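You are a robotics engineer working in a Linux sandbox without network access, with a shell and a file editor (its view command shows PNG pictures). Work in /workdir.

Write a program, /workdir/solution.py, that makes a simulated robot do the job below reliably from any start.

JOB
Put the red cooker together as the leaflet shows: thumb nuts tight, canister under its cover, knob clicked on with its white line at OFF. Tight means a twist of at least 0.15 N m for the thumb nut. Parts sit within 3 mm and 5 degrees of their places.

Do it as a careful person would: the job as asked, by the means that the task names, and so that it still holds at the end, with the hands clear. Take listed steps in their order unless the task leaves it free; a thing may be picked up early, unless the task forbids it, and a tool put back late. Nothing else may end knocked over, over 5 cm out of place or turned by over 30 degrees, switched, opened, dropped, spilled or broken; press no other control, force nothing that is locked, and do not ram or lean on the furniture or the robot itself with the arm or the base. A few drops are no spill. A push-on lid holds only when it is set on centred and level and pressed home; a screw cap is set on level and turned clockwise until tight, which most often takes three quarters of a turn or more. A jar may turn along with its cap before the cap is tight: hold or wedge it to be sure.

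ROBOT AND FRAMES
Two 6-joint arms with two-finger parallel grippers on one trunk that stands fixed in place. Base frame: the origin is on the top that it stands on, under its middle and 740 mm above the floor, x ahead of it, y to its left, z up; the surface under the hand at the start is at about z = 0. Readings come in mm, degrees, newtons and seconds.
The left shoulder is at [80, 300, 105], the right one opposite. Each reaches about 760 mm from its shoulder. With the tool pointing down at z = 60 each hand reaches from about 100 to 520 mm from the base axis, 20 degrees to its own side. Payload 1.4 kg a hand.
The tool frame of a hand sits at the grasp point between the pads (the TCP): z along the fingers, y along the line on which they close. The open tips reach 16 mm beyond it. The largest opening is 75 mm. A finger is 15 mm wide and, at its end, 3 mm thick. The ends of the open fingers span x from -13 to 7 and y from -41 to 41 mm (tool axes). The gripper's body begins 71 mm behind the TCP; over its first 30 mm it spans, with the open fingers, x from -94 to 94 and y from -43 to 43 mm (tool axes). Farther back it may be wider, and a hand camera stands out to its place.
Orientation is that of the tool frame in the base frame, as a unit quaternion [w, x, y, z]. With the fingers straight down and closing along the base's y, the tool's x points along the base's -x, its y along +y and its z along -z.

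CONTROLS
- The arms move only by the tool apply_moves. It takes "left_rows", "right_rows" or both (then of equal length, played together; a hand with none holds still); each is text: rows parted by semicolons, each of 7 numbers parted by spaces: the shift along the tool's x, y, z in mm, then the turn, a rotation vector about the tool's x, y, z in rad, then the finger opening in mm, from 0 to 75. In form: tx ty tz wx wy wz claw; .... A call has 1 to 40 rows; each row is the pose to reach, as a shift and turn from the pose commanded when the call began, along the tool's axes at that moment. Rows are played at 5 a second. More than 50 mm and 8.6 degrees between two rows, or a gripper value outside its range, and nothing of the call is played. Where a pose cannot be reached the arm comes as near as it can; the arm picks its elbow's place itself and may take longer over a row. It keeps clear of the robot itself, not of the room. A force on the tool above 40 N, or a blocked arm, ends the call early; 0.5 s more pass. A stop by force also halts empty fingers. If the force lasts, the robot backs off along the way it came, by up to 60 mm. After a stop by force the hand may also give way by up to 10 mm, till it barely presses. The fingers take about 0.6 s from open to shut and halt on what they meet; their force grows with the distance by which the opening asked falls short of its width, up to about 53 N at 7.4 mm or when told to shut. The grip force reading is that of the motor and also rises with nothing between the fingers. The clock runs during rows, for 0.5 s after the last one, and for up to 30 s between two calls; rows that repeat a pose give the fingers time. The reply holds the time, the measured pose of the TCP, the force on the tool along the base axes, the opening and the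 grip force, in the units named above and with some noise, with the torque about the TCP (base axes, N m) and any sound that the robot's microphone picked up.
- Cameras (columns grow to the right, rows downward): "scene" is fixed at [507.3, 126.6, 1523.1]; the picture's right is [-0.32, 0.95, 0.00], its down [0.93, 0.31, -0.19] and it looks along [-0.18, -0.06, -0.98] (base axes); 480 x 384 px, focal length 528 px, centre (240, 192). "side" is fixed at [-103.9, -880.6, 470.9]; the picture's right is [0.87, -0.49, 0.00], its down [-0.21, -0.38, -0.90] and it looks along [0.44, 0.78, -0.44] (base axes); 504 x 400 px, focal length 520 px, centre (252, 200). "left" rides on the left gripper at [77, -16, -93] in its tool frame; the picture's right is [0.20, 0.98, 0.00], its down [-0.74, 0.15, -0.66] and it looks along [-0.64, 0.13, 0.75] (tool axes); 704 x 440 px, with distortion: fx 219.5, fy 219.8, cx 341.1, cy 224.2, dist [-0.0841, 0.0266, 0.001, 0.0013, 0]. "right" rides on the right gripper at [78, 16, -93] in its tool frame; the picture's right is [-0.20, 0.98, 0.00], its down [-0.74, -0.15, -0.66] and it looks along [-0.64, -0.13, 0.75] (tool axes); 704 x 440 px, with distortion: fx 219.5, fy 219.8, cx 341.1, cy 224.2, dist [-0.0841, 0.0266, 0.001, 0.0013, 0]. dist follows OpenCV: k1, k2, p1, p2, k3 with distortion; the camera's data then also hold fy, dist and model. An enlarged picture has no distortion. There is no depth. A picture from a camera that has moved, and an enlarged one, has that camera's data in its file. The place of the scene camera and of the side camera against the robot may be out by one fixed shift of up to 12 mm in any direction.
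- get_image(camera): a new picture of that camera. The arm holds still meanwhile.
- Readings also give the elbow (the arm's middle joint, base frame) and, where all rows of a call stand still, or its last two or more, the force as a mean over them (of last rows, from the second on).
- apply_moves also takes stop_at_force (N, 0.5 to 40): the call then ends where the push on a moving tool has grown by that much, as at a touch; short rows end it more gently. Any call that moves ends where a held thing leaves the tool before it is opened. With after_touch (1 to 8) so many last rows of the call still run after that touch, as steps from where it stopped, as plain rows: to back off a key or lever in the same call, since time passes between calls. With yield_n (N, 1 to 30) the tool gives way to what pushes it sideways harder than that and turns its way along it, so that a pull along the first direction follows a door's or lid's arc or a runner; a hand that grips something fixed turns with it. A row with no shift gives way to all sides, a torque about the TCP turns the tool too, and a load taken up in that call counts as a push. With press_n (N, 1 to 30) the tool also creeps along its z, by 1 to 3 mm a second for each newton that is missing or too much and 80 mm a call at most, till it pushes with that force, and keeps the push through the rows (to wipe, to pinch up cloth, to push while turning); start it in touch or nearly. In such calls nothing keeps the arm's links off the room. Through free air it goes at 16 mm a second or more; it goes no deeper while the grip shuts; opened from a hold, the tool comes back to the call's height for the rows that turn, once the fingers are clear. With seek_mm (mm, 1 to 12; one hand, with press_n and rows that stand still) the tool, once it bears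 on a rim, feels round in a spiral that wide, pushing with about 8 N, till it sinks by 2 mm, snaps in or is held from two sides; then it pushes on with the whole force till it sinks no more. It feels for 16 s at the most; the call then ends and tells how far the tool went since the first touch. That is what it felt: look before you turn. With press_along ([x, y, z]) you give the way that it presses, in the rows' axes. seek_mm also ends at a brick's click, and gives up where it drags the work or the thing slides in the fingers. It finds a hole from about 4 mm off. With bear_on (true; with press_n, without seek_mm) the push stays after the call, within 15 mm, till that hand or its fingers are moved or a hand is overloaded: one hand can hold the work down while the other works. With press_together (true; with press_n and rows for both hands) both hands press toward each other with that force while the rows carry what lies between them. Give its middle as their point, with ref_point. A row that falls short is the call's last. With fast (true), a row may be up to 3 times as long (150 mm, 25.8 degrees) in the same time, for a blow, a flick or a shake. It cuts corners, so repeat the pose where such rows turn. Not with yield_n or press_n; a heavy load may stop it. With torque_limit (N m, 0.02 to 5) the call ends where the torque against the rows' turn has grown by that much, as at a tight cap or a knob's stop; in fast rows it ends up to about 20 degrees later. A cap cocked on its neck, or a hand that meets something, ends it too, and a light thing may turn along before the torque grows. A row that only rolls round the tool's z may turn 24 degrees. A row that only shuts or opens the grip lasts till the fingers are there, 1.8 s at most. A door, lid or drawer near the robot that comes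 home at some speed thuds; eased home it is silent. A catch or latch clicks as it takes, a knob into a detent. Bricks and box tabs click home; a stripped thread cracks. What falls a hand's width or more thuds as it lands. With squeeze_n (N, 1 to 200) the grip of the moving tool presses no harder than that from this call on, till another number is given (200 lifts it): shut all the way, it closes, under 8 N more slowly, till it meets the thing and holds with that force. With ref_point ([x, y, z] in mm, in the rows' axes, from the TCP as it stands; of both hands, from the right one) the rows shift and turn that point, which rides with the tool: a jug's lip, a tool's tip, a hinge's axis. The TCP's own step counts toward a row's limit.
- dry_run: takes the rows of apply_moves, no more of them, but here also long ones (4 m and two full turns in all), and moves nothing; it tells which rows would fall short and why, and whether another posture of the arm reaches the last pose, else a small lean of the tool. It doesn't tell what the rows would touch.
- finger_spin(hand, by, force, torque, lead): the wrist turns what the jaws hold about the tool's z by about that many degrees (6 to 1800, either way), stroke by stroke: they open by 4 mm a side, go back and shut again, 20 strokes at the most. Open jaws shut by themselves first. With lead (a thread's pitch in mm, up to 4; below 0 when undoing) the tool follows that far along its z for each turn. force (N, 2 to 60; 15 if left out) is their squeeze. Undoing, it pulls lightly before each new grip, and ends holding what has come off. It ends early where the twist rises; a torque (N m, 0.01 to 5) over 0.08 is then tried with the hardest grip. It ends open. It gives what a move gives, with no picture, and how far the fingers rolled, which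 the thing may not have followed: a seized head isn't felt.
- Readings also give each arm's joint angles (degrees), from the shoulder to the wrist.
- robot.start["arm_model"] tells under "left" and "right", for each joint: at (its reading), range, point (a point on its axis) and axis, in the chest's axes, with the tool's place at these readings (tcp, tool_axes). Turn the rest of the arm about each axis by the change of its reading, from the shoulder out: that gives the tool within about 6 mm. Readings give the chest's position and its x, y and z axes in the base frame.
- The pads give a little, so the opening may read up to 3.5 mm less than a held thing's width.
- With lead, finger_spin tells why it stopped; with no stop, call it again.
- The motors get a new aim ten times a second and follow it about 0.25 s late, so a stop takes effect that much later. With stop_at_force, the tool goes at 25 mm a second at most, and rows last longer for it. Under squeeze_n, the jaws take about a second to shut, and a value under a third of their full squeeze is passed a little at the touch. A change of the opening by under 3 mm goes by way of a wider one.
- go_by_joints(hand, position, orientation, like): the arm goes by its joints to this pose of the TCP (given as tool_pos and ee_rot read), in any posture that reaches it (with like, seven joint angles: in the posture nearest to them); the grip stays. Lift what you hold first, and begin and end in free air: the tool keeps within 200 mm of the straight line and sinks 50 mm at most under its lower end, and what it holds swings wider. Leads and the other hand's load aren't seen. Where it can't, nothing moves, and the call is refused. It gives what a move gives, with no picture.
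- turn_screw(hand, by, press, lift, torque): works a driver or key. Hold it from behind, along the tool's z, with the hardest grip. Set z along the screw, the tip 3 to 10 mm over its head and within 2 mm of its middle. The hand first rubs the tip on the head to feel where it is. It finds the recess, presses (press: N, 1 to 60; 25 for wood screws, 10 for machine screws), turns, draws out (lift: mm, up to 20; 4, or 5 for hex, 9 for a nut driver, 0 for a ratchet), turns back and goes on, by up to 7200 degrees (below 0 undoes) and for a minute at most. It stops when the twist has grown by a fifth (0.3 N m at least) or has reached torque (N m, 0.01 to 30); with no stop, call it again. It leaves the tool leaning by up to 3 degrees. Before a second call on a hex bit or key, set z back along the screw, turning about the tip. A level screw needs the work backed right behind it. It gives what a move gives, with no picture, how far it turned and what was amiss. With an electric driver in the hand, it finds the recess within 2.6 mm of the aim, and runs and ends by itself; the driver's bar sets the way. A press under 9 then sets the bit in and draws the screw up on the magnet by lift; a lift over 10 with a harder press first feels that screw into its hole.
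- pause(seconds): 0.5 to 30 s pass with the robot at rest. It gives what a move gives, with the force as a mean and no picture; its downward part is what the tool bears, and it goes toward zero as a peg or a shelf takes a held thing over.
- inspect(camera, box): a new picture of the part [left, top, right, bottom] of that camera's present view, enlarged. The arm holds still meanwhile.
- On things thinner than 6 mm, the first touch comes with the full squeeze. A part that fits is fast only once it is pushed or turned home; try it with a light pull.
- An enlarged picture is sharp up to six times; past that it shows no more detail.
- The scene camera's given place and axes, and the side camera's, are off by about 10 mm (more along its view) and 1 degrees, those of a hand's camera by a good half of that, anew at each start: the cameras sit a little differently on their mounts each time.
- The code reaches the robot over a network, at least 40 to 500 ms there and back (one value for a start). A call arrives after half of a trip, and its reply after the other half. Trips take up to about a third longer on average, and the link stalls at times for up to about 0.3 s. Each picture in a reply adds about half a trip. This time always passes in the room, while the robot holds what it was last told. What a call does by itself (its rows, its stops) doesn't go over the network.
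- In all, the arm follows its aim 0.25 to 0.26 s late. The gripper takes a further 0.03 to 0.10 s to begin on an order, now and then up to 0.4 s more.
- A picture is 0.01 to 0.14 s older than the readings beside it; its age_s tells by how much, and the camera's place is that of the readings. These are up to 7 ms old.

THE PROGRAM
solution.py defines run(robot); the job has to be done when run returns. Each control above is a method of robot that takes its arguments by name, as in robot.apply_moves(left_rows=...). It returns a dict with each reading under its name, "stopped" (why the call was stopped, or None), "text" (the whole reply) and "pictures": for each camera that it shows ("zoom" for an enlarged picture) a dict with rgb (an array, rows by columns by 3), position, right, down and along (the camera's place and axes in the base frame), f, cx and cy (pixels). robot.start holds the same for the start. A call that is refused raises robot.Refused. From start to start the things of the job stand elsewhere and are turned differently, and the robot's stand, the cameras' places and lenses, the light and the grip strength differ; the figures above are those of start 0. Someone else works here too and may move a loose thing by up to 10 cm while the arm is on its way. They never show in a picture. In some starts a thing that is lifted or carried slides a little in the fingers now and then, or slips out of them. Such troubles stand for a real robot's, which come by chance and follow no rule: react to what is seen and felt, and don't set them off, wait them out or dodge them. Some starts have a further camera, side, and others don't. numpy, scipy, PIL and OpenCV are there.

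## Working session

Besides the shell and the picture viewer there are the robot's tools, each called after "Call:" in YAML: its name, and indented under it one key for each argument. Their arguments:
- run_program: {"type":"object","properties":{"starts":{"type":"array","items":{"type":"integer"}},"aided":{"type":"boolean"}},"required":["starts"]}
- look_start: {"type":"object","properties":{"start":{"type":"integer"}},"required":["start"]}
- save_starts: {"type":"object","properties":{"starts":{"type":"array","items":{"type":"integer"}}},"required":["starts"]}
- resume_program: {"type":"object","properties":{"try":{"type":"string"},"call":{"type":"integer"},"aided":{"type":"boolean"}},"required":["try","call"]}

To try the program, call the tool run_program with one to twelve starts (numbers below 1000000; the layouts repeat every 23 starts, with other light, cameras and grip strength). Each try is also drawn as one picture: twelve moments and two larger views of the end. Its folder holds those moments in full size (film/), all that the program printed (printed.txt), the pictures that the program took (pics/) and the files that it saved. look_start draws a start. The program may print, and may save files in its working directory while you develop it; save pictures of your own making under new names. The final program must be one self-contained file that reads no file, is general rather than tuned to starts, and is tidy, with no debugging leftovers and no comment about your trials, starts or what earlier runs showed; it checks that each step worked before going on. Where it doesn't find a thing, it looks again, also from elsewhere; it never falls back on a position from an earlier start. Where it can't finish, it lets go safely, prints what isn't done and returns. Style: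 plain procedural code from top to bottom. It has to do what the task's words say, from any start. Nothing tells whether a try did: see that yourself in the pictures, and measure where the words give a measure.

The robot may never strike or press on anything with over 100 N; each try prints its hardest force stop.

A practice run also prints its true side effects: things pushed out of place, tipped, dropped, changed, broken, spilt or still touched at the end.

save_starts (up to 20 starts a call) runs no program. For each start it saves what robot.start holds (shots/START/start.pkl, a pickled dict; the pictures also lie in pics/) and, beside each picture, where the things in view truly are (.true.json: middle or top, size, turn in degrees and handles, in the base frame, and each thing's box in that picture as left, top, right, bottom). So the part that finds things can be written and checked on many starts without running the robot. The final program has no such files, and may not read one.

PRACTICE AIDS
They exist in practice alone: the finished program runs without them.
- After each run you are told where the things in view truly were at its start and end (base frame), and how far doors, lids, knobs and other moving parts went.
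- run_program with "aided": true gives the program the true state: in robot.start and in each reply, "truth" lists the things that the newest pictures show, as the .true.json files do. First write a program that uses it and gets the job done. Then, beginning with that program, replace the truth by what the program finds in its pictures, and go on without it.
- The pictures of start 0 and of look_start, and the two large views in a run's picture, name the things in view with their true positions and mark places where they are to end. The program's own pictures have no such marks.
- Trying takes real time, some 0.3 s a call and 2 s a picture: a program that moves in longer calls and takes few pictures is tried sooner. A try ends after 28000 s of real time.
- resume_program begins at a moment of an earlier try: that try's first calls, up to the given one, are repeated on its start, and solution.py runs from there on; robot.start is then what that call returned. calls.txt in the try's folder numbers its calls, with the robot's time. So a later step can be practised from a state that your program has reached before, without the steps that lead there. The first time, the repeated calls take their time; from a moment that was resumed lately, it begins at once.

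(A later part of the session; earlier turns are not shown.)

View /workdir/runs/003_start4/pics/000_scene.png

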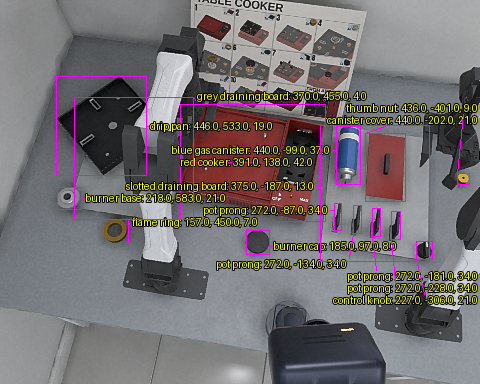

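```bash
cd /workdir && cat > solution.py <<'EOF'
import numpy as np, pickle
from PIL import Image
def run(robot):
    s = robot.start
    print(s.get('truth'))
    n = 0
    # leaflet in start 2: scene box
    for box in ([165,0,330,120],[168,10,248,70],[245,15,325,75],[168,55,248,115],[240,58,320,118],[170,100,300,200],[250,110,340,200]):
        r = robot.inspect(camera='scene', box=box)
        z = r['pictures']['zoom']
        print(r['text']); print({k:(v if k!='rgb' else v.shape) for k,v in z.items()})
        Image.fromarray(z['rgb']).save(f'z{n}.png'); n += 1
    r = robot.inspect(camera='left', box=[0,150,300,440])
    z = r['pictures']['zoom']
    print({k:(v if k!='rgb' else v.shape) for k,v in z.items()})
    r = robot.apply_moves(left_rows='0 0 -20 0 0 0 75')
    print(r['text'], list(r['pictures']), list(r))
    print(dir(robot))
EOF
```

```text
(no output)
```

Call:
run_program:
  starts: [2]
  aided: true

```text
start 2: the program ran to its end; ended at 3 s after 9 calls; force stops 0; side effects: none; picture: runs/004_start2/film.png
truly, at the start (base frame, mm): red cooker middle [343.0, 21.0, 42.0], turned -89.0 degrees; drip pan middle [391.0, 436.0, 19.0], turned -96.0 degrees; burner base middle [90.0, 478.0, 13.0], turned 94.0 degrees; flame ring middle [120.0, 132.0, 7.0], turned -85.0 degrees; burner cap middle [435.0, 254.0, 16.0], turned -172.0 degrees; pot prong middle [222.0, -187.0, 34.0], turned 180.0 degrees; pot prong middle [222.0, -234.0, 34.0], turned 180.0 degrees; pot prong middle [222.0, -281.0, 34.0], turned 180.0 degrees; pot prong middle [222.0, -328.0, 34.0], turned 180.0 degrees; blue gas canister middle [390.0, -199.0, 37.0], turned -90.0 degrees; canister cover middle [481.0, -313.0, 21.0], turned 77.0 degrees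; thumb nut middle [323.0, -344.0, 17.0], turned 87.0 degrees; thumb nut middle [515.0, -429.0, 13.0], turned -121.0 degrees; control knob middle [331.0, -478.0, 13.0], turned -127.0 degrees; slotted draining board middle [325.0, -287.0, 13.0], turned -90.0 degrees; grey draining board middle [325.0, 353.0, 4.0], turned -90.0 degrees
truly, at the end (base frame, mm): red cooker middle [343.0, 21.0, 42.0], turned -89.0 degrees; drip pan middle [391.0, 436.0, 19.0], turned -96.0 degrees; burner base middle [90.0, 478.0, 13.0], turned 94.0 degrees; flame ring middle [120.0, 132.0, 7.0], turned -85.0 degrees; burner cap middle [435.0, 254.0, 16.0], turned -172.0 degrees; pot prong middle [222.0, -187.0, 34.0], turned 180.0 degrees; pot prong middle [222.0, -234.0, 34.0], turned 180.0 degrees; pot prong middle [222.0, -281.0, 34.0], turned 180.0 degrees; pot prong middle [222.0, -328.0, 34.0], turned 180.0 degrees; blue gas canister middle [390.0, -199.0, 37.0], turned -90.0 degrees; canister cover middle [481.0, -313.0, 21.0], turned 77.0 degrees; thumb nut middle [323.0, -344.0, 17.0], turned 87.0 degrees; thumb nut middle [515.0, -429.0, 13.0], turned -121.0 degrees; control knob middle [331.0, -478.0, 13.0], turned -127.0 degrees; slotted draining board middle [325.0, -287.0, 13.0], turned -90.0 degrees; grey draining board middle [325.0, 353.0, 4.0], turned -90.0 degrees
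_s': 0.04, 'rgb': (384, 480, 3)}
3.69 times; it has an f, cx and cy of its own
{'position': array([-218. ,  -40.3, 1479.3]), 'right': array([ 0.1191, -0.9929,  0.    ]), 'down': array([-0.9455, -0.1134, -0.3054]), 'along': array([ 0.3032,  0.0364, -0.9522]), 'f': 1947.8, 'cx': 258.5, 'cy': 347.1, 'age_s': 0.037, 'rgb': (384, 480, 3)}
4.27 times; it has an f, cx and cy of its own
{'position': array([-218. ,  -40.3, 1479.3]), 'right': array([ 0.1191, -0.9929,  0.    ]), 'down': array([-0.9455, -0.1134, -0.3054]), 'along': array([ 0.3032,  0.0364, -0.9522]), 'f': 2250.7, 'cx': 5.3, 'cy': 349.9, 'age_s': 0.044, 'rgb': (384, 480, 3)}
{'position': array([321.1, 280.3, 223.9]), 'right': array([-0.2119,  0.9773, -0.0098]), 'down': array([0.7337, 0.1657, 0.659 ]), 'along': array([ 0.6456,  0.1325, -0.7521]), 'f': 314.2, 'cx': 585.5, 'cy': 113.0, 'age_s': 0.045, 'rgb': (442, 704, 3)}
time_s: 3.4
left_tool_pos: [402.1, 295.5, 150.5]
left_ee_rot: [0.012, -0.003, 1.0, -0.005]
left_force: [-5.6, -0.4, -2.3]
left_moment: [0.01, -0.04, -0.02]
left_finger_gap: 75.0
left_grasp_force: 0.0
left_joint angles: [0.4, 25.3, 0.0, 67.5, 85.8, 89.4, 0.8]
left_elbow: [192.8, 298.9, 343.9]
right_tool_pos: [399.4, -296.6, 130.7]
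right_ee_rot: [0.003, 0.003, 1.0, 0.004]
right_force: [0.6, 0.6, 0.0]
right_moment: [0.03, -0.04, -0.01]
right_finger_gap: 75.0
right_grasp_force: 0.0
right_joint angles: [0.3, 24.8, 0.0, 72.9, 81.9, 89.5, 0.6]
right_elbow: [190.9, -299.0, 344.9]
left joints allow a turn about the tool's z of: [120.0, -120.0]
chest position: [0.0, -0.1, 105.2]
chest axes: [[1.0, 0.0, 0.0], [0.0, 1.0, 0.0], [0.0, 0.0, 1.0]] [] ['stopped', 'text', 'time_s', 'left_tool_pos', 'left_ee_rot', 'left_force', 'left_moment', 'left_finger_gap', 'left_grasp_force', 'left_joint angles', 'left_elbow', 'right_tool_pos', 'right_ee_rot', 'right_force', 'right_moment', 'right_finger_gap', 'right_grasp_force', 'right_joint angles', 'right_elbow', "left joints allow a turn about the tool's z of", 'chest position', 'chest axes', 'truth', 'pictures']
['Refused', '__class__', '__delattr__', '__dict__', '__dir__', '__doc__', '__eq__', '__firstlineno__', '__format__', '__ge__', '__getattr__', '__getattribute__', '__getstate__', '__gt__', '__hash__', '__init__', '__init_subclass__', '__le__', '__lt__', '__module__', '__ne__', '__new__', '__reduce__', '__reduce_ex__', '__repr__', '__setattr__', '__sizeof__', '__static_attributes__', '__str__', '__subclasshook__', '__weakref__', '_answer', '_n', 'start']
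```

```bash
cd /workdir && ls runs/004_start2 runs/004_start2/*/ && cat runs/004_start2/calls.txt && head -c 3500 runs/004_start2/printed.txt; cd runs/004_start2; python3 -c "
import cv2,numpy as np
z=[cv2.resize(cv2.imread(f'z{i}.png'),(720,576),interpolation=cv2.INTER_CUBIC) for i in range(7)]
cv2.imwrite('/workdir/tmp/a.png',np.vstack([np.hstack(z[1:3]),np.hstack(z[3:5])]))
cv2.imwrite('/workdir/tmp/b.png',np.hstack(z[5:7]))
"
```

```text
runs/004_start2:
calls.txt
film
film.png
pics
printed.txt
solution.py
z0.png
z1.png
z2.png
z3.png
z4.png
z5.png
z6.png

runs/004_start2/film/:
00_0s.png
01_0s.png
02_0s.png
03_0s.png
04_0s.png
05_0s.png
06_3s.png
07_3s.png
08_3s.png
09_3s.png
10_3s.png
11_3s.png

runs/004_start2/pics/:
000_left.json
000_left.png
000_right.json
000_right.png
000_scene.json
000_scene.png
000_side.json
000_side.png
001_zoom.json
001_zoom.png
002_zoom.json
002_zoom.png
003_zoom.json
003_zoom.png
004_zoom.json
004_zoom.png
005_zoom.json
005_zoom.png
006_zoom.json
006_zoom.png
007_zoom.json
007_zoom.png
008_zoom.json
008_zoom.png
1 0.1 s inspect
2 0.4 s inspect
3 0.8 s inspect
4 1.1 s inspect
5 1.4 s inspect
6 1.8 s inspect
7 2.1 s inspect
8 2.4 s inspect
9 3.4 s apply_moves
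[{'name': 'red cooker', 'centre': [343.0, 21.0, 42.0], 'size': [318.0, 246.0, 83.0], 'yaw': -89.0, 'tilt': 0, 'foot_top_z': [0.0, 83.0]}, {'name': 'drip pan', 'centre': [391.0, 436.0, 19.0], 'size': [210.0, 210.0, 22.0], 'yaw': -96.0, 'tilt': 0, 'foot_top_z': [8.0, 30.0]}, {'name': 'burner base', 'centre': [90.0, 478.0, 13.0], 'size': [56.0, 56.0, 25.0], 'yaw': 94.0, 'tilt': 0, 'foot_top_z': [0.0, 25.0]}, {'name': 'flame ring', 'centre': [120.0, 132.0, 7.0], 'size': [58.0, 58.0, 14.0], 'yaw': -85.0, 'tilt': 0, 'foot_top_z': [0.0, 14.0]}, {'name': 'burner cap', 'centre': [435.0, 254.0, 16.0], 'size': [58.0, 58.0, 16.0], 'yaw': -172.0, 'tilt': 0, 'foot_top_z': [8.0, 24.0]}, {'name': 'pot prong', 'centre': [222.0, -187.0, 34.0], 'size': [56.0, 6.0, 52.0], 'yaw': 180.0, 'tilt': 0, 'foot_top_z': [8.0, 60.0]}, {'name': 'pot prong', 'centre': [222.0, -234.0, 34.0], 'size': [56.0, 6.0, 52.0], 'yaw': 180.0, 'tilt': 0, 'foot_top_z': [8.0, 60.0]}, {'name': 'pot prong', 'centre': [222.0, -281.0, 34.0], 'size': [56.0, 6.0, 52.0], 'yaw': 180.0, 'tilt': 0, 'foot_top_z': [8.0, 60.0]}, {'name': 'pot prong', 'centre': [222.0, -328.0, 34.0], 'size': [56.0, 6.0, 52.0], 'yaw': 180.0, 'tilt': 0, 'foot_top_z': [8.0, 60.0]}, {'name': 'blue gas canister', 'centre': [390.0, -199.0, 37.0], 'size': [50.0, 155.0, 50.0], 'yaw': -90.0, 'tilt': 0, 'foot_top_z': [12.0, 62.0]}, {'name': 'canister cover', 'centre': [481.0, -313.0, 21.0], 'size': [94.0, 182.0, 26.0], 'yaw': 77.0, 'tilt': 0, 'foot_top_z': [8.0, 34.0]}, {'name': 'thumb nut', 'centre': [323.0, -344.0, 17.0], 'size': [26.0, 26.0, 18.0], 'yaw': 87.0, 'tilt': 0, 'foot_top_z': [8.0, 26.0]}, {'name': 'thumb nut', 'centre': [515.0, -429.0, 13.0], 'size': [26.0, 26.0, 18.0], 'yaw': -121.0, 'tilt': 90, 'foot_top_z': [-3.0, 29.0]}, {'name': 'control knob',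 'centre': [331.0, -478.0, 13.0], 'size': [38.0, 38.0, 26.0], 'yaw': -127.0, 'tilt': 0, 'foot_top_z': [0.0, 26.0]}, {'name': 'slotted draining board', 'centre': [325.0, -287.0, 13.0], 'size': [260.0, 340.0, 26.0], 'yaw': -90.0, 'tilt': 0, 'foot_top_z': [0.0, 26.0]}, {'name': 'grey draining board', 'centre': [325.0, 353.0, 4.0], 'size': [260.0, 340.0, 8.0], 'yaw': -90.0, 'tilt': 0, 'foot_top_z': [0.0, 8.0]}]
2.91 times; it has an f, cx and cy of its own
{'position': array([-218. ,  -40.3, 1479.3]), 'right': array([ 0.1191, -0.9929,  0.    ]), 'down': array([-0.9455, -0.1134, -0.3054]), 'along': array([ 0.3032,  0.0364, -0.9522]), 'f': 1534.6, 'cx': 218.2, 'cy': 558.5, 'age_s': 0.037, 'rgb': (384, 480, 3)}
6.00 times; it has an f, cx and cy of its own
{'position': array([-218. ,  -40.3, 1479.3]), 'right': array([ 0.1191, -0.9929,  0.    ]), 'down': array([-0.9455, -0.1134, -0.3054]), 'along': array([ 0.3032,  0.0364, -0.9522]), 'f': 3165.1, 'cx': 432.0, 'cy': 1104.0, 'age_s': 0.025, 'rgb': (384, 480, 3)}
6.00 times; it has an f, cx and cy of its own
{'position': array([-218. ,  -40.3, 1479.3]), 'right': array([ 0.1191, -0.9929,  0.    ]), 'down': array([-0.9455, -0.1134, -0.3054]), 'along': array([ 0.3032,  0.0364, -0.9522]), 'f': 3165.1, 'cx': -30.0, 'cy': 1074.0, 'age_s': 0.022, 'rgb': (384, 480, 3)}
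6.00 times; it has an f, cx and cy of its own
{'position': array([-218. ,  -40.3, 1479.3]), 'right': array([ 0.1191, -0.9929,  0.    ]), 'down': array([-0.9455, -0.1134, -0.3054]), 'along': array([ 0.3032,  0.0364, -0.9522]), 'f': 3165.1, 'cx': 432.0, 'cy': 834.0, 'age_s': 0.053, 'rgb': (384, 480, 3)}
6.00 times; it has an f, cx and cy of its own
{'position': array([-21
```

View /workdir/tmp/a.png

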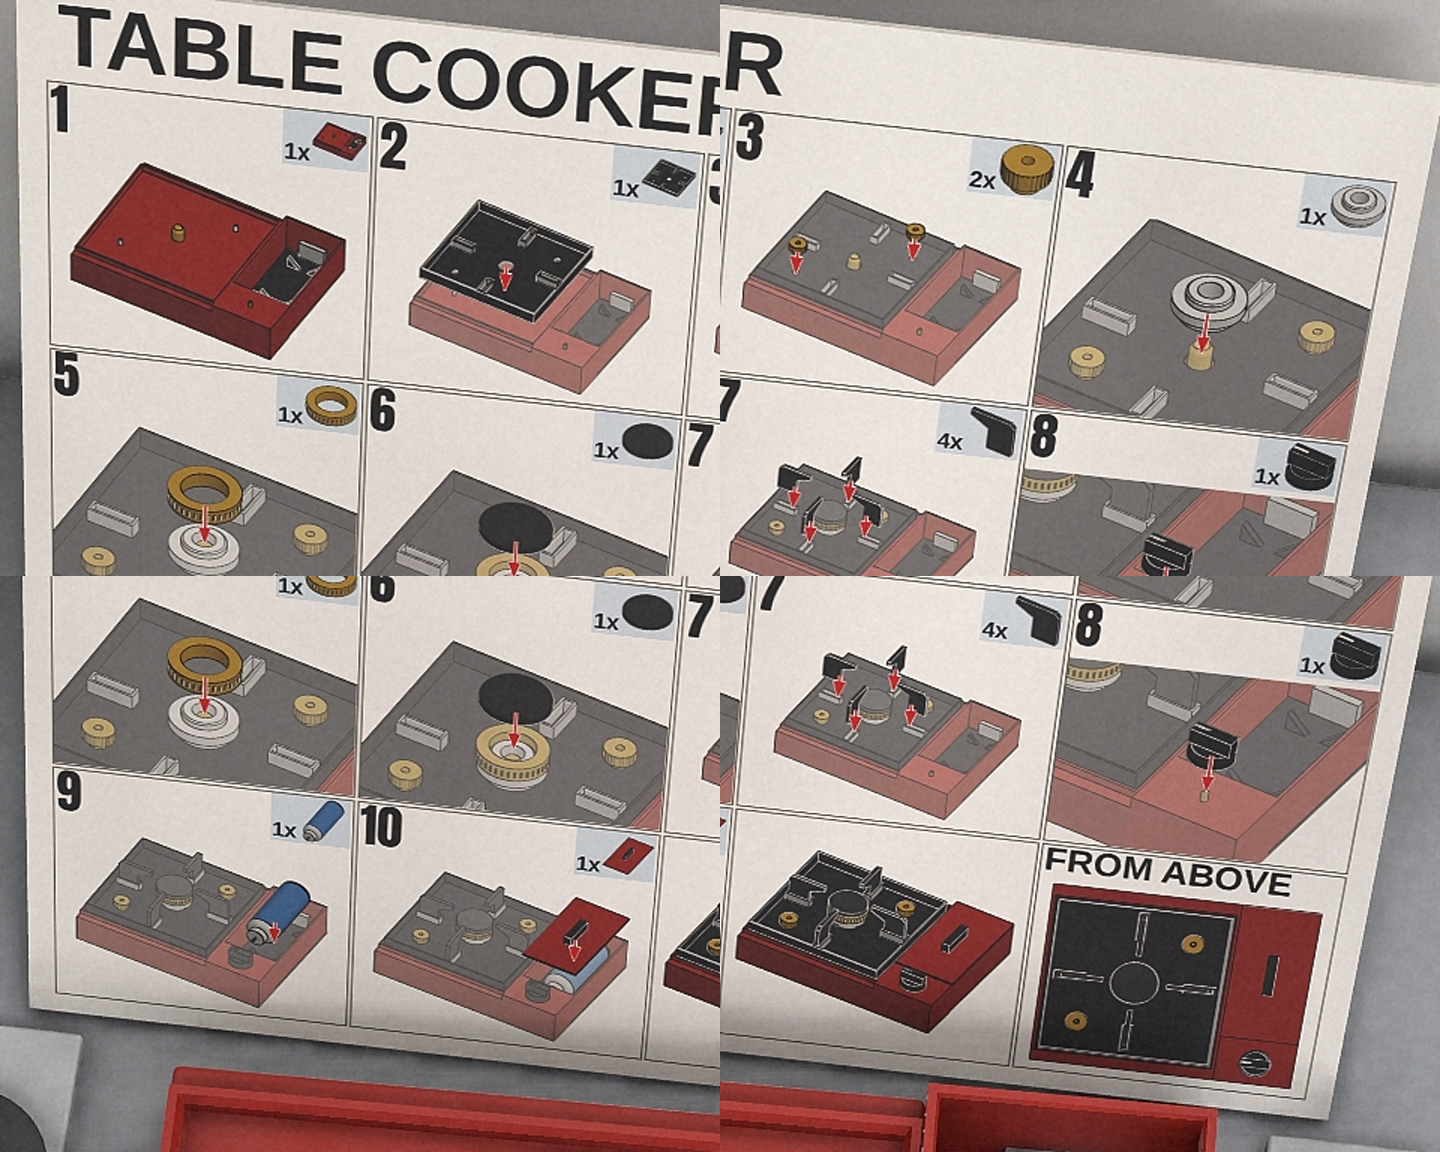

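View /workdir/tmp/b.png

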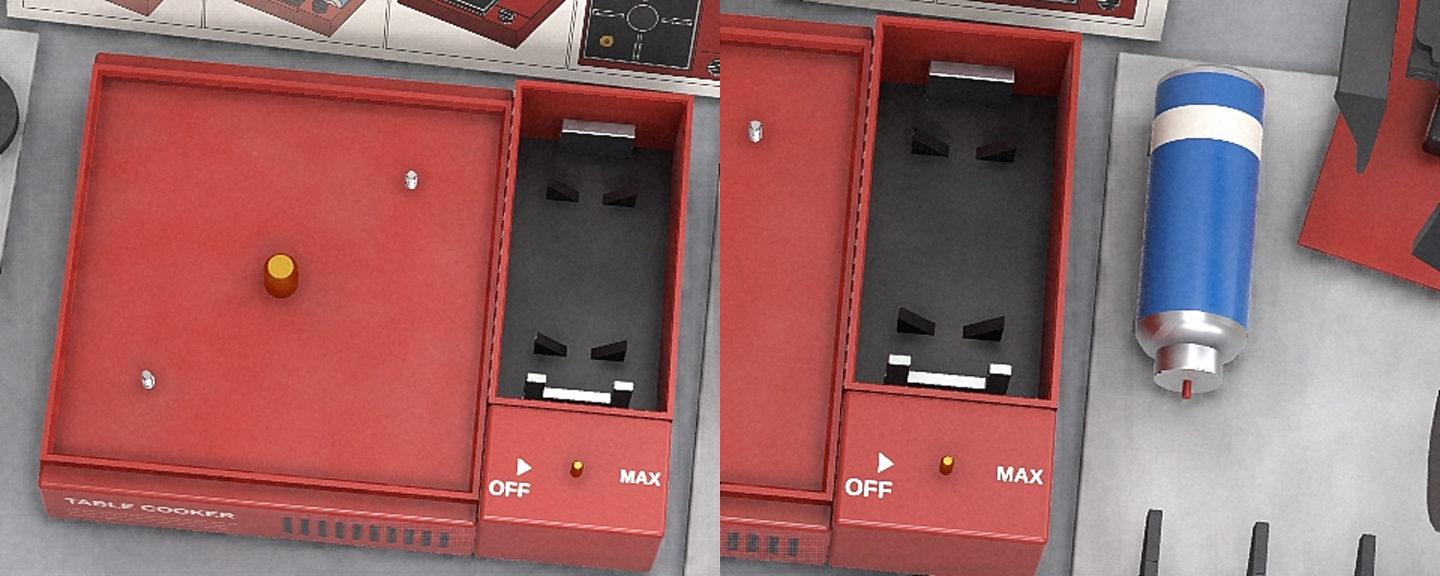

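View /workdir/runs/004_start2/film.png

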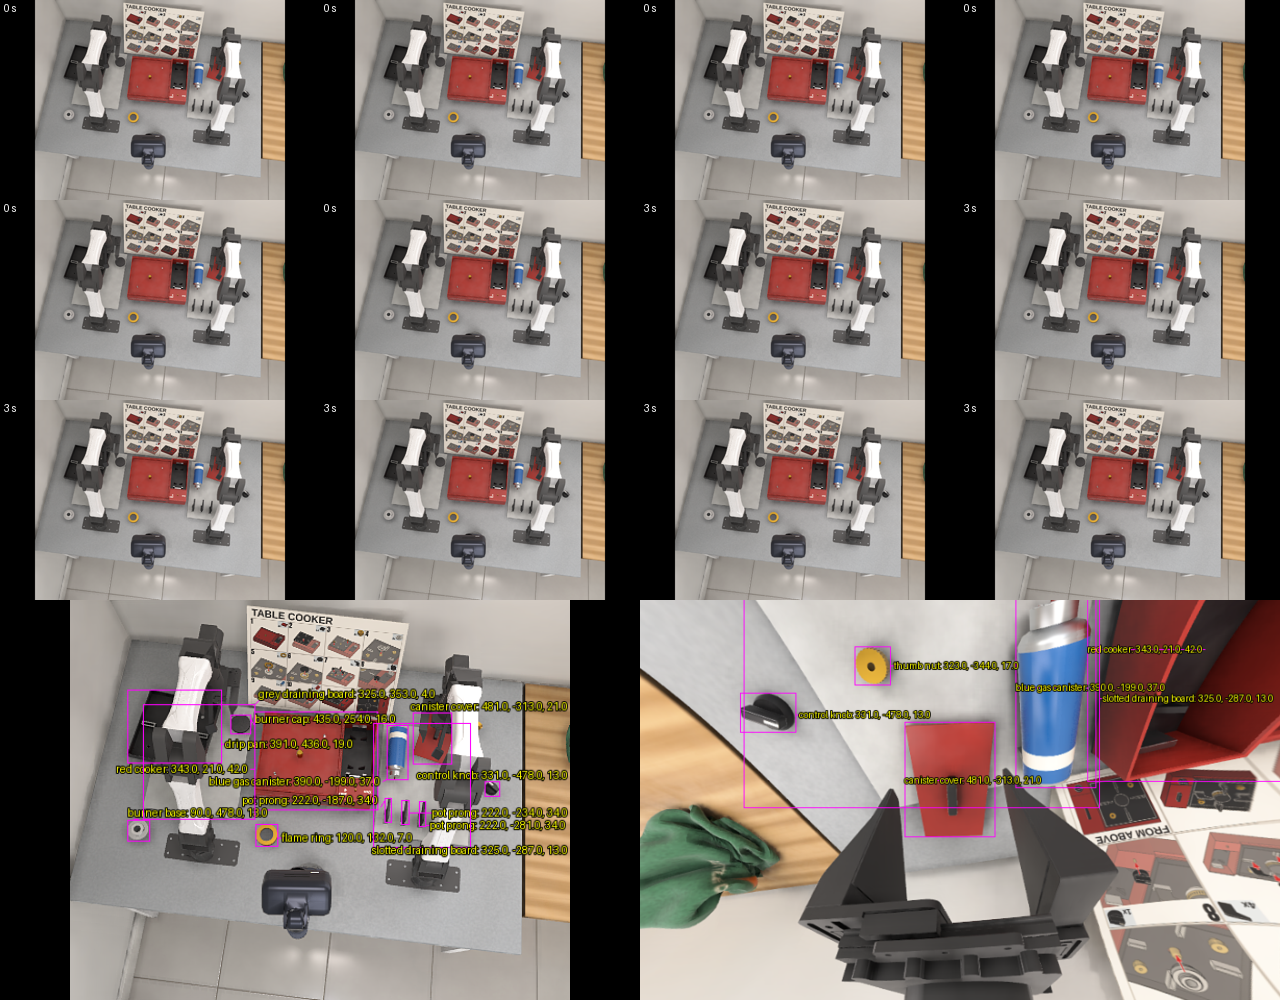

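```bash
mkdir -p /workdir/dev && cd /workdir/dev && cat > x0.py <<'EOF'
import numpy as np, cv2, pickle, time
from scipy.spatial.transform import Rotation as Rot
def rot(v): return cv2.Rodrigues(np.asarray(v,float))[0]
def rvec(R): return Rot.from_matrix(R).as_rotvec()
def pose(R=np.eye(3),p=(0,0,0)):
    T=np.eye(4); T[:3,:3]=R; T[:3,3]=p; return T
def inv(T): return pose(T[:3,:3].T,-T[:3,:3].T@T[:3,3])
def rz(d): return rot([0,0,np.radians(d)])
def ry(d): return rot([0,np.radians(d),0])
def rx(d): return rot([np.radians(d),0,0])
DOWN=np.diag([-1.,1,-1])
class S: pass
LOG=[]
def call(name,**kw):
    r=getattr(S.robot,name)(**kw)
    if 'left_tool_pos' in r: S.r=r
    LOG.append((name,kw,r))
    return r
def tool(h,r=None):
    r=r or S.r; q=r[h+'_ee_rot']
    return pose(Rot.from_quat([*q[1:],q[0]]).as_matrix(),r[h+'_tool_pos'])
def rel(h,D,gap,step=40,turn=8,**kw):
    w=rvec(D[:3,:3]); t=D[:3,3]
    n=int(max(1,np.ceil(np.linalg.norm(t)/step),np.ceil(np.degrees(np.linalg.norm(w))/turn)))
    rows='; '.join(' '.join('%.4f'%v for v in [*(t*k/n),*(w*k/n),gap]) for k in range(1,n+1))
    r=call('apply_moves',**{h+'_rows':rows},**kw)
    if r['stopped']: print('STOP',r['stopped'])
    return r
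def go(h,T,gap=75,**kw):
    return rel(h,inv(tool(h))@T,gap,**kw)
def P(h,x,y,z,lean=0,roll=0):
    az=np.degrees(np.arctan2(y-(300 if h=='left' else -300),x-60))
    return pose(rz(az)@ry(-lean)@rz(roll)@DOWN,[x,y,z])
def proj(c,p):
    d=np.asarray(p,float)-c['position']; z=d@c['along']
    x,y=d@c['right']/z,d@c['down']/z
    if 'dist' in c:
        r2=x*x+y*y; k=1+c['dist'][0]*r2+c['dist'][1]*r2*r2; x*=k;y*=k
    return np.array([c['cx']+c['f']*x,c['cy']+c['f']*y])
def zoom(cam,c,p,k):
    H,W=c['rgb'].shape[:2]; u,v=proj(c,p); w,h=W/k/2,H/k/2
    u=np.clip(u,w,W-w); v=np.clip(v,h,H-h)
    return call('inspect',camera=cam,box=[int(u-w),int(v-h),int(u+w),int(v+h)])['pictures']['zoom']
def pic(cam): return call('get_image',camera=cam)['pictures'][cam]
def begin(robot):
    S.robot=robot; S.r=robot.start; LOG.append(('start',{},robot.start))
    S.truth={}
    for t in robot.start.get('truth',[]): S.truth.setdefault(t['name'],[]).append(t)
def end():
    pickle.dump(LOG,open('log.pkl','wb'))
EOF
cat > e1.py <<'EOF'
def run(robot):
    begin(robot)
    t0=time.time()
    try:
        for h,names in (('right',['thumb nut','control knob','pot prong','blue gas canister','canister cover']),('left',['burner base','flame ring','burner cap','drip pan'])):
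            for n in names:
                for t in S.truth[n][:2]:
                    x,y,z=t['centre']
                    r=np.hypot(x-60,y-(300 if h=='left' else -300))
                    T=tool(h); go(h,P(h,T[0,3],T[1,3],140,25))
                    go(h,P(h,x,y,140,20))
                    go(h,P(h,x,y,z+55,20,60 if n=='pot prong' else 0))
                    c=pic(h); print(n,len(LOG))
                    zoom(h,c,[x,y,z],3.5 if t['size'][1]<70 else 1.5)
            T=tool(h); go(h,P(h,T[0,3],T[1,3],160,25))
            cx,cy,_=S.truth['red cooker'][0]['centre']
            for dx,dy,z,l,ro in ([(-60,-100,170,20,0),(0,-100,130,20,-40),(-90,-110,110,20,0)] if h=='right' else [(-40,60,200,20,0),(0,50,120,10,40),(-55,110,100,10,0)]):
                go(h,P(h,cx+dx,cy+dy,z,l,ro)); c=pic(h); zoom(h,c,[cx+dx,cy+dy,60],2.5)
            T=tool(h); go(h,P(h,T[0,3],T[1,3],200,25))
            go(h,P(h,200,500 if h=='left' else -500,200,20))
        c=pic('scene')
        zoom('scene',c,[cx,cy,50],3)
    finally:
        end(); print(time.time()-t0)
EOF
cat x0.py e1.py > ../solution.py
```

```text
(no output)
```

Call:
run_program:
  starts: [2,12]
  aided: true

```text
start 2: the program ran to its end; ended at 77 s after 81 calls; force stops 0; side effects: none; picture: runs/005_start2/film.png
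truly, at the start (base frame, mm): red cooker middle [343.0, 21.0, 42.0], turned -89.0 degrees; drip pan middle [391.0, 436.0, 19.0], turned -96.0 degrees; burner base middle [90.0, 478.0, 13.0], turned 94.0 degrees; flame ring middle [120.0, 132.0, 7.0], turned -85.0 degrees; burner cap middle [435.0, 254.0, 16.0], turned -172.0 degrees; pot prong middle [222.0, -187.0, 34.0], turned 180.0 degrees; pot prong middle [222.0, -234.0, 34.0], turned 180.0 degrees; pot prong middle [222.0, -281.0, 34.0], turned 180.0 degrees; pot prong middle [222.0, -328.0, 34.0], turned 180.0 degrees; blue gas canister middle [390.0, -199.0, 37.0], turned -90.0 degrees; canister cover middle [481.0, -313.0, 21.0], turned 77.0 degrees; thumb nut middle [323.0, -344.0, 17.0], turned 87.0 degrees; thumb nut middle [515.0, -429.0, 13.0], turned -121.0 degrees; control knob middle [331.0, -478.0, 13.0], turned -127.0 degrees; slotted draining board middle [325.0, -287.0, 13.0], turned -90.0 degrees; grey draining board middle [325.0, 353.0, 4.0], turned -90.0 degrees
truly, at the end (base frame, mm): red cooker middle [343.0, 21.0, 42.0], turned -89.0 degrees; drip pan middle [391.0, 436.0, 19.0], turned -96.0 degrees; burner base middle [-5.0, 495.0, 13.0], turned 97.0 degrees; flame ring middle [120.0, 132.0, 7.0], turned -85.0 degrees; burner cap middle [435.0, 254.0, 16.0], turned -172.0 degrees; pot prong middle [222.0, -187.0, 34.0], turned 180.0 degrees; pot prong middle [222.0, -234.0, 34.0], turned 180.0 degrees; pot prong middle [222.0, -281.0, 34.0], turned 180.0 degrees; pot prong middle [222.0, -328.0, 34.0], turned 180.0 degrees; blue gas canister middle [390.0, -199.0, 37.0], turned -90.0 degrees; canister cover middle [481.0, -313.0, 21.0], turned 77.0 degrees; thumb nut middle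 [323.0, -344.0, 17.0], turned 87.0 degrees; thumb nut middle [515.0, -429.0, 13.0], turned -121.0 degrees; control knob middle [331.0, -478.0, 13.0], turned -127.0 degrees; grey draining board middle [325.0, 353.0, 4.0], turned -90.0 degrees; slotted draining board middle [325.0, -287.0, 13.0], turned -90.0 degrees
thumb nut 5
thumb nut 10
control knob 15
pot prong 20
pot prong 25
blue gas canister 30
canister cover 35
burner base 52
flame ring 57
burner cap 62
drip pan 67
60.76831293106079

start 12: the program ran to its end; ended at 80 s after 81 calls; force stops 0; side effects: none; picture: runs/005_start12/film.png
truly, at the start (base frame, mm): red cooker middle [388.0, 26.0, 42.0], turned -90.0 degrees; drip pan middle [442.0, 438.0, 19.0], turned -90.0 degrees; burner base middle [160.0, 204.0, 13.0], turned -173.0 degrees; flame ring middle [198.0, 449.0, 15.0], turned -39.0 degrees; burner cap middle [194.0, 65.0, 8.0], turned -27.0 degrees; pot prong middle [272.0, -187.0, 34.0], turned 180.0 degrees; pot prong middle [272.0, -234.0, 34.0], turned 180.0 degrees; pot prong middle [272.0, -281.0, 34.0], turned 180.0 degrees; pot prong middle [272.0, -328.0, 34.0], turned 180.0 degrees; blue gas canister middle [440.0, -199.0, 37.0], turned -90.0 degrees; canister cover middle [440.0, -302.0, 21.0], turned -90.0 degrees; thumb nut middle [405.0, -461.0, 9.0], turned -90.0 degrees; thumb nut middle [491.0, -434.0, 13.0], turned -2.0 degrees; control knob middle [349.0, -389.0, 21.0], turned 65.0 degrees; slotted draining board middle [375.0, -287.0, 13.0], turned -90.0 degrees; grey draining board middle [340.0, 362.0, 4.0], turned -92.0 degrees
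truly, at the end (base frame, mm): red cooker middle [388.0, 26.0, 42.0], turned -90.0 degrees; drip pan middle [442.0, 438.0, 19.0], turned -90.0 degrees; burner base middle [160.0, 204.0, 13.0], turned -173.0 degrees; flame ring middle [198.0, 449.0, 15.0], turned -39.0 degrees; burner cap middle [194.0, 65.0, 8.0], turned -27.0 degrees; pot prong middle [272.0, -187.0, 34.0], turned 180.0 degrees; pot prong middle [272.0, -234.0, 34.0], turned 180.0 degrees; pot prong middle [272.0, -281.0, 34.0], turned 180.0 degrees; pot prong middle [272.0, -328.0, 34.0], turned 180.0 degrees; blue gas canister middle [440.0, -199.0, 37.0], turned -90.0 degrees; canister cover middle [440.0, -302.0, 21.0], turned -90.0 degrees; thumb nut middle [405.0, -461.0, 9.0], turned -90.0 degrees; thumb nut middle [491.0, -434.0, 13.0], turned -2.0 degrees; control knob middle [349.0, -389.0, 21.0], turned 65.0 degrees; grey draining board middle [340.0, 362.0, 4.0], turned -92.0 degrees; slotted draining board middle [375.0, -287.0, 13.0], turned -90.0 degrees
thumb nut 5
thumb nut 10
control knob 15
pot prong 20
pot prong 25
blue gas canister 30
canister cover 35
burner base 52
flame ring 57
burner cap 62
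drip pan 67
61.16434907913208
```

```bash
cd /workdir/dev && cat > mont.py <<'EOF'
import sys,cv2,numpy as np,glob,os
def mont(files,out,cols=3,w=640):
    ims=[]
    for f in files:
        im=cv2.imread(f) if isinstance(f,str) else f
        h=int(w*440/704)
        s=min(w/im.shape[1],h/im.shape[0])
        im=cv2.resize(im,None,fx=s,fy=s,interpolation=cv2.INTER_AREA)[:h,:w]
        c=np.zeros((h,w,3),np.uint8); c[:im.shape[0],:im.shape[1]]=im
        if isinstance(f,str): cv2.putText(c,os.path.basename(f)[:-4],(3,16),0,0.55,(0,255,255),2)
        ims.append(c)
    while len(ims)%cols: ims.append(ims[0]*0)
    cv2.imwrite(out,np.vstack([np.hstack(ims[i:i+cols]) for i in range(0,len(ims),cols)]))
if __name__=='__main__':
    mont(sys.argv[4:],sys.argv[1],int(sys.argv[2]),int(sys.argv[3]))
EOF
Z=($(ls ../runs/005_start2/pics/*zoom.png)); echo ${#Z[@]}; python3 mont.py ../tmp/a.png 3 600 ${Z[@]:0:9};  Z=($(ls ../runs/005_start12/pics/*zoom.png)); python3 mont.py ../tmp/b.png 3 600 ${Z[1]} ${Z[@]:9:8}
```

```text
18
```

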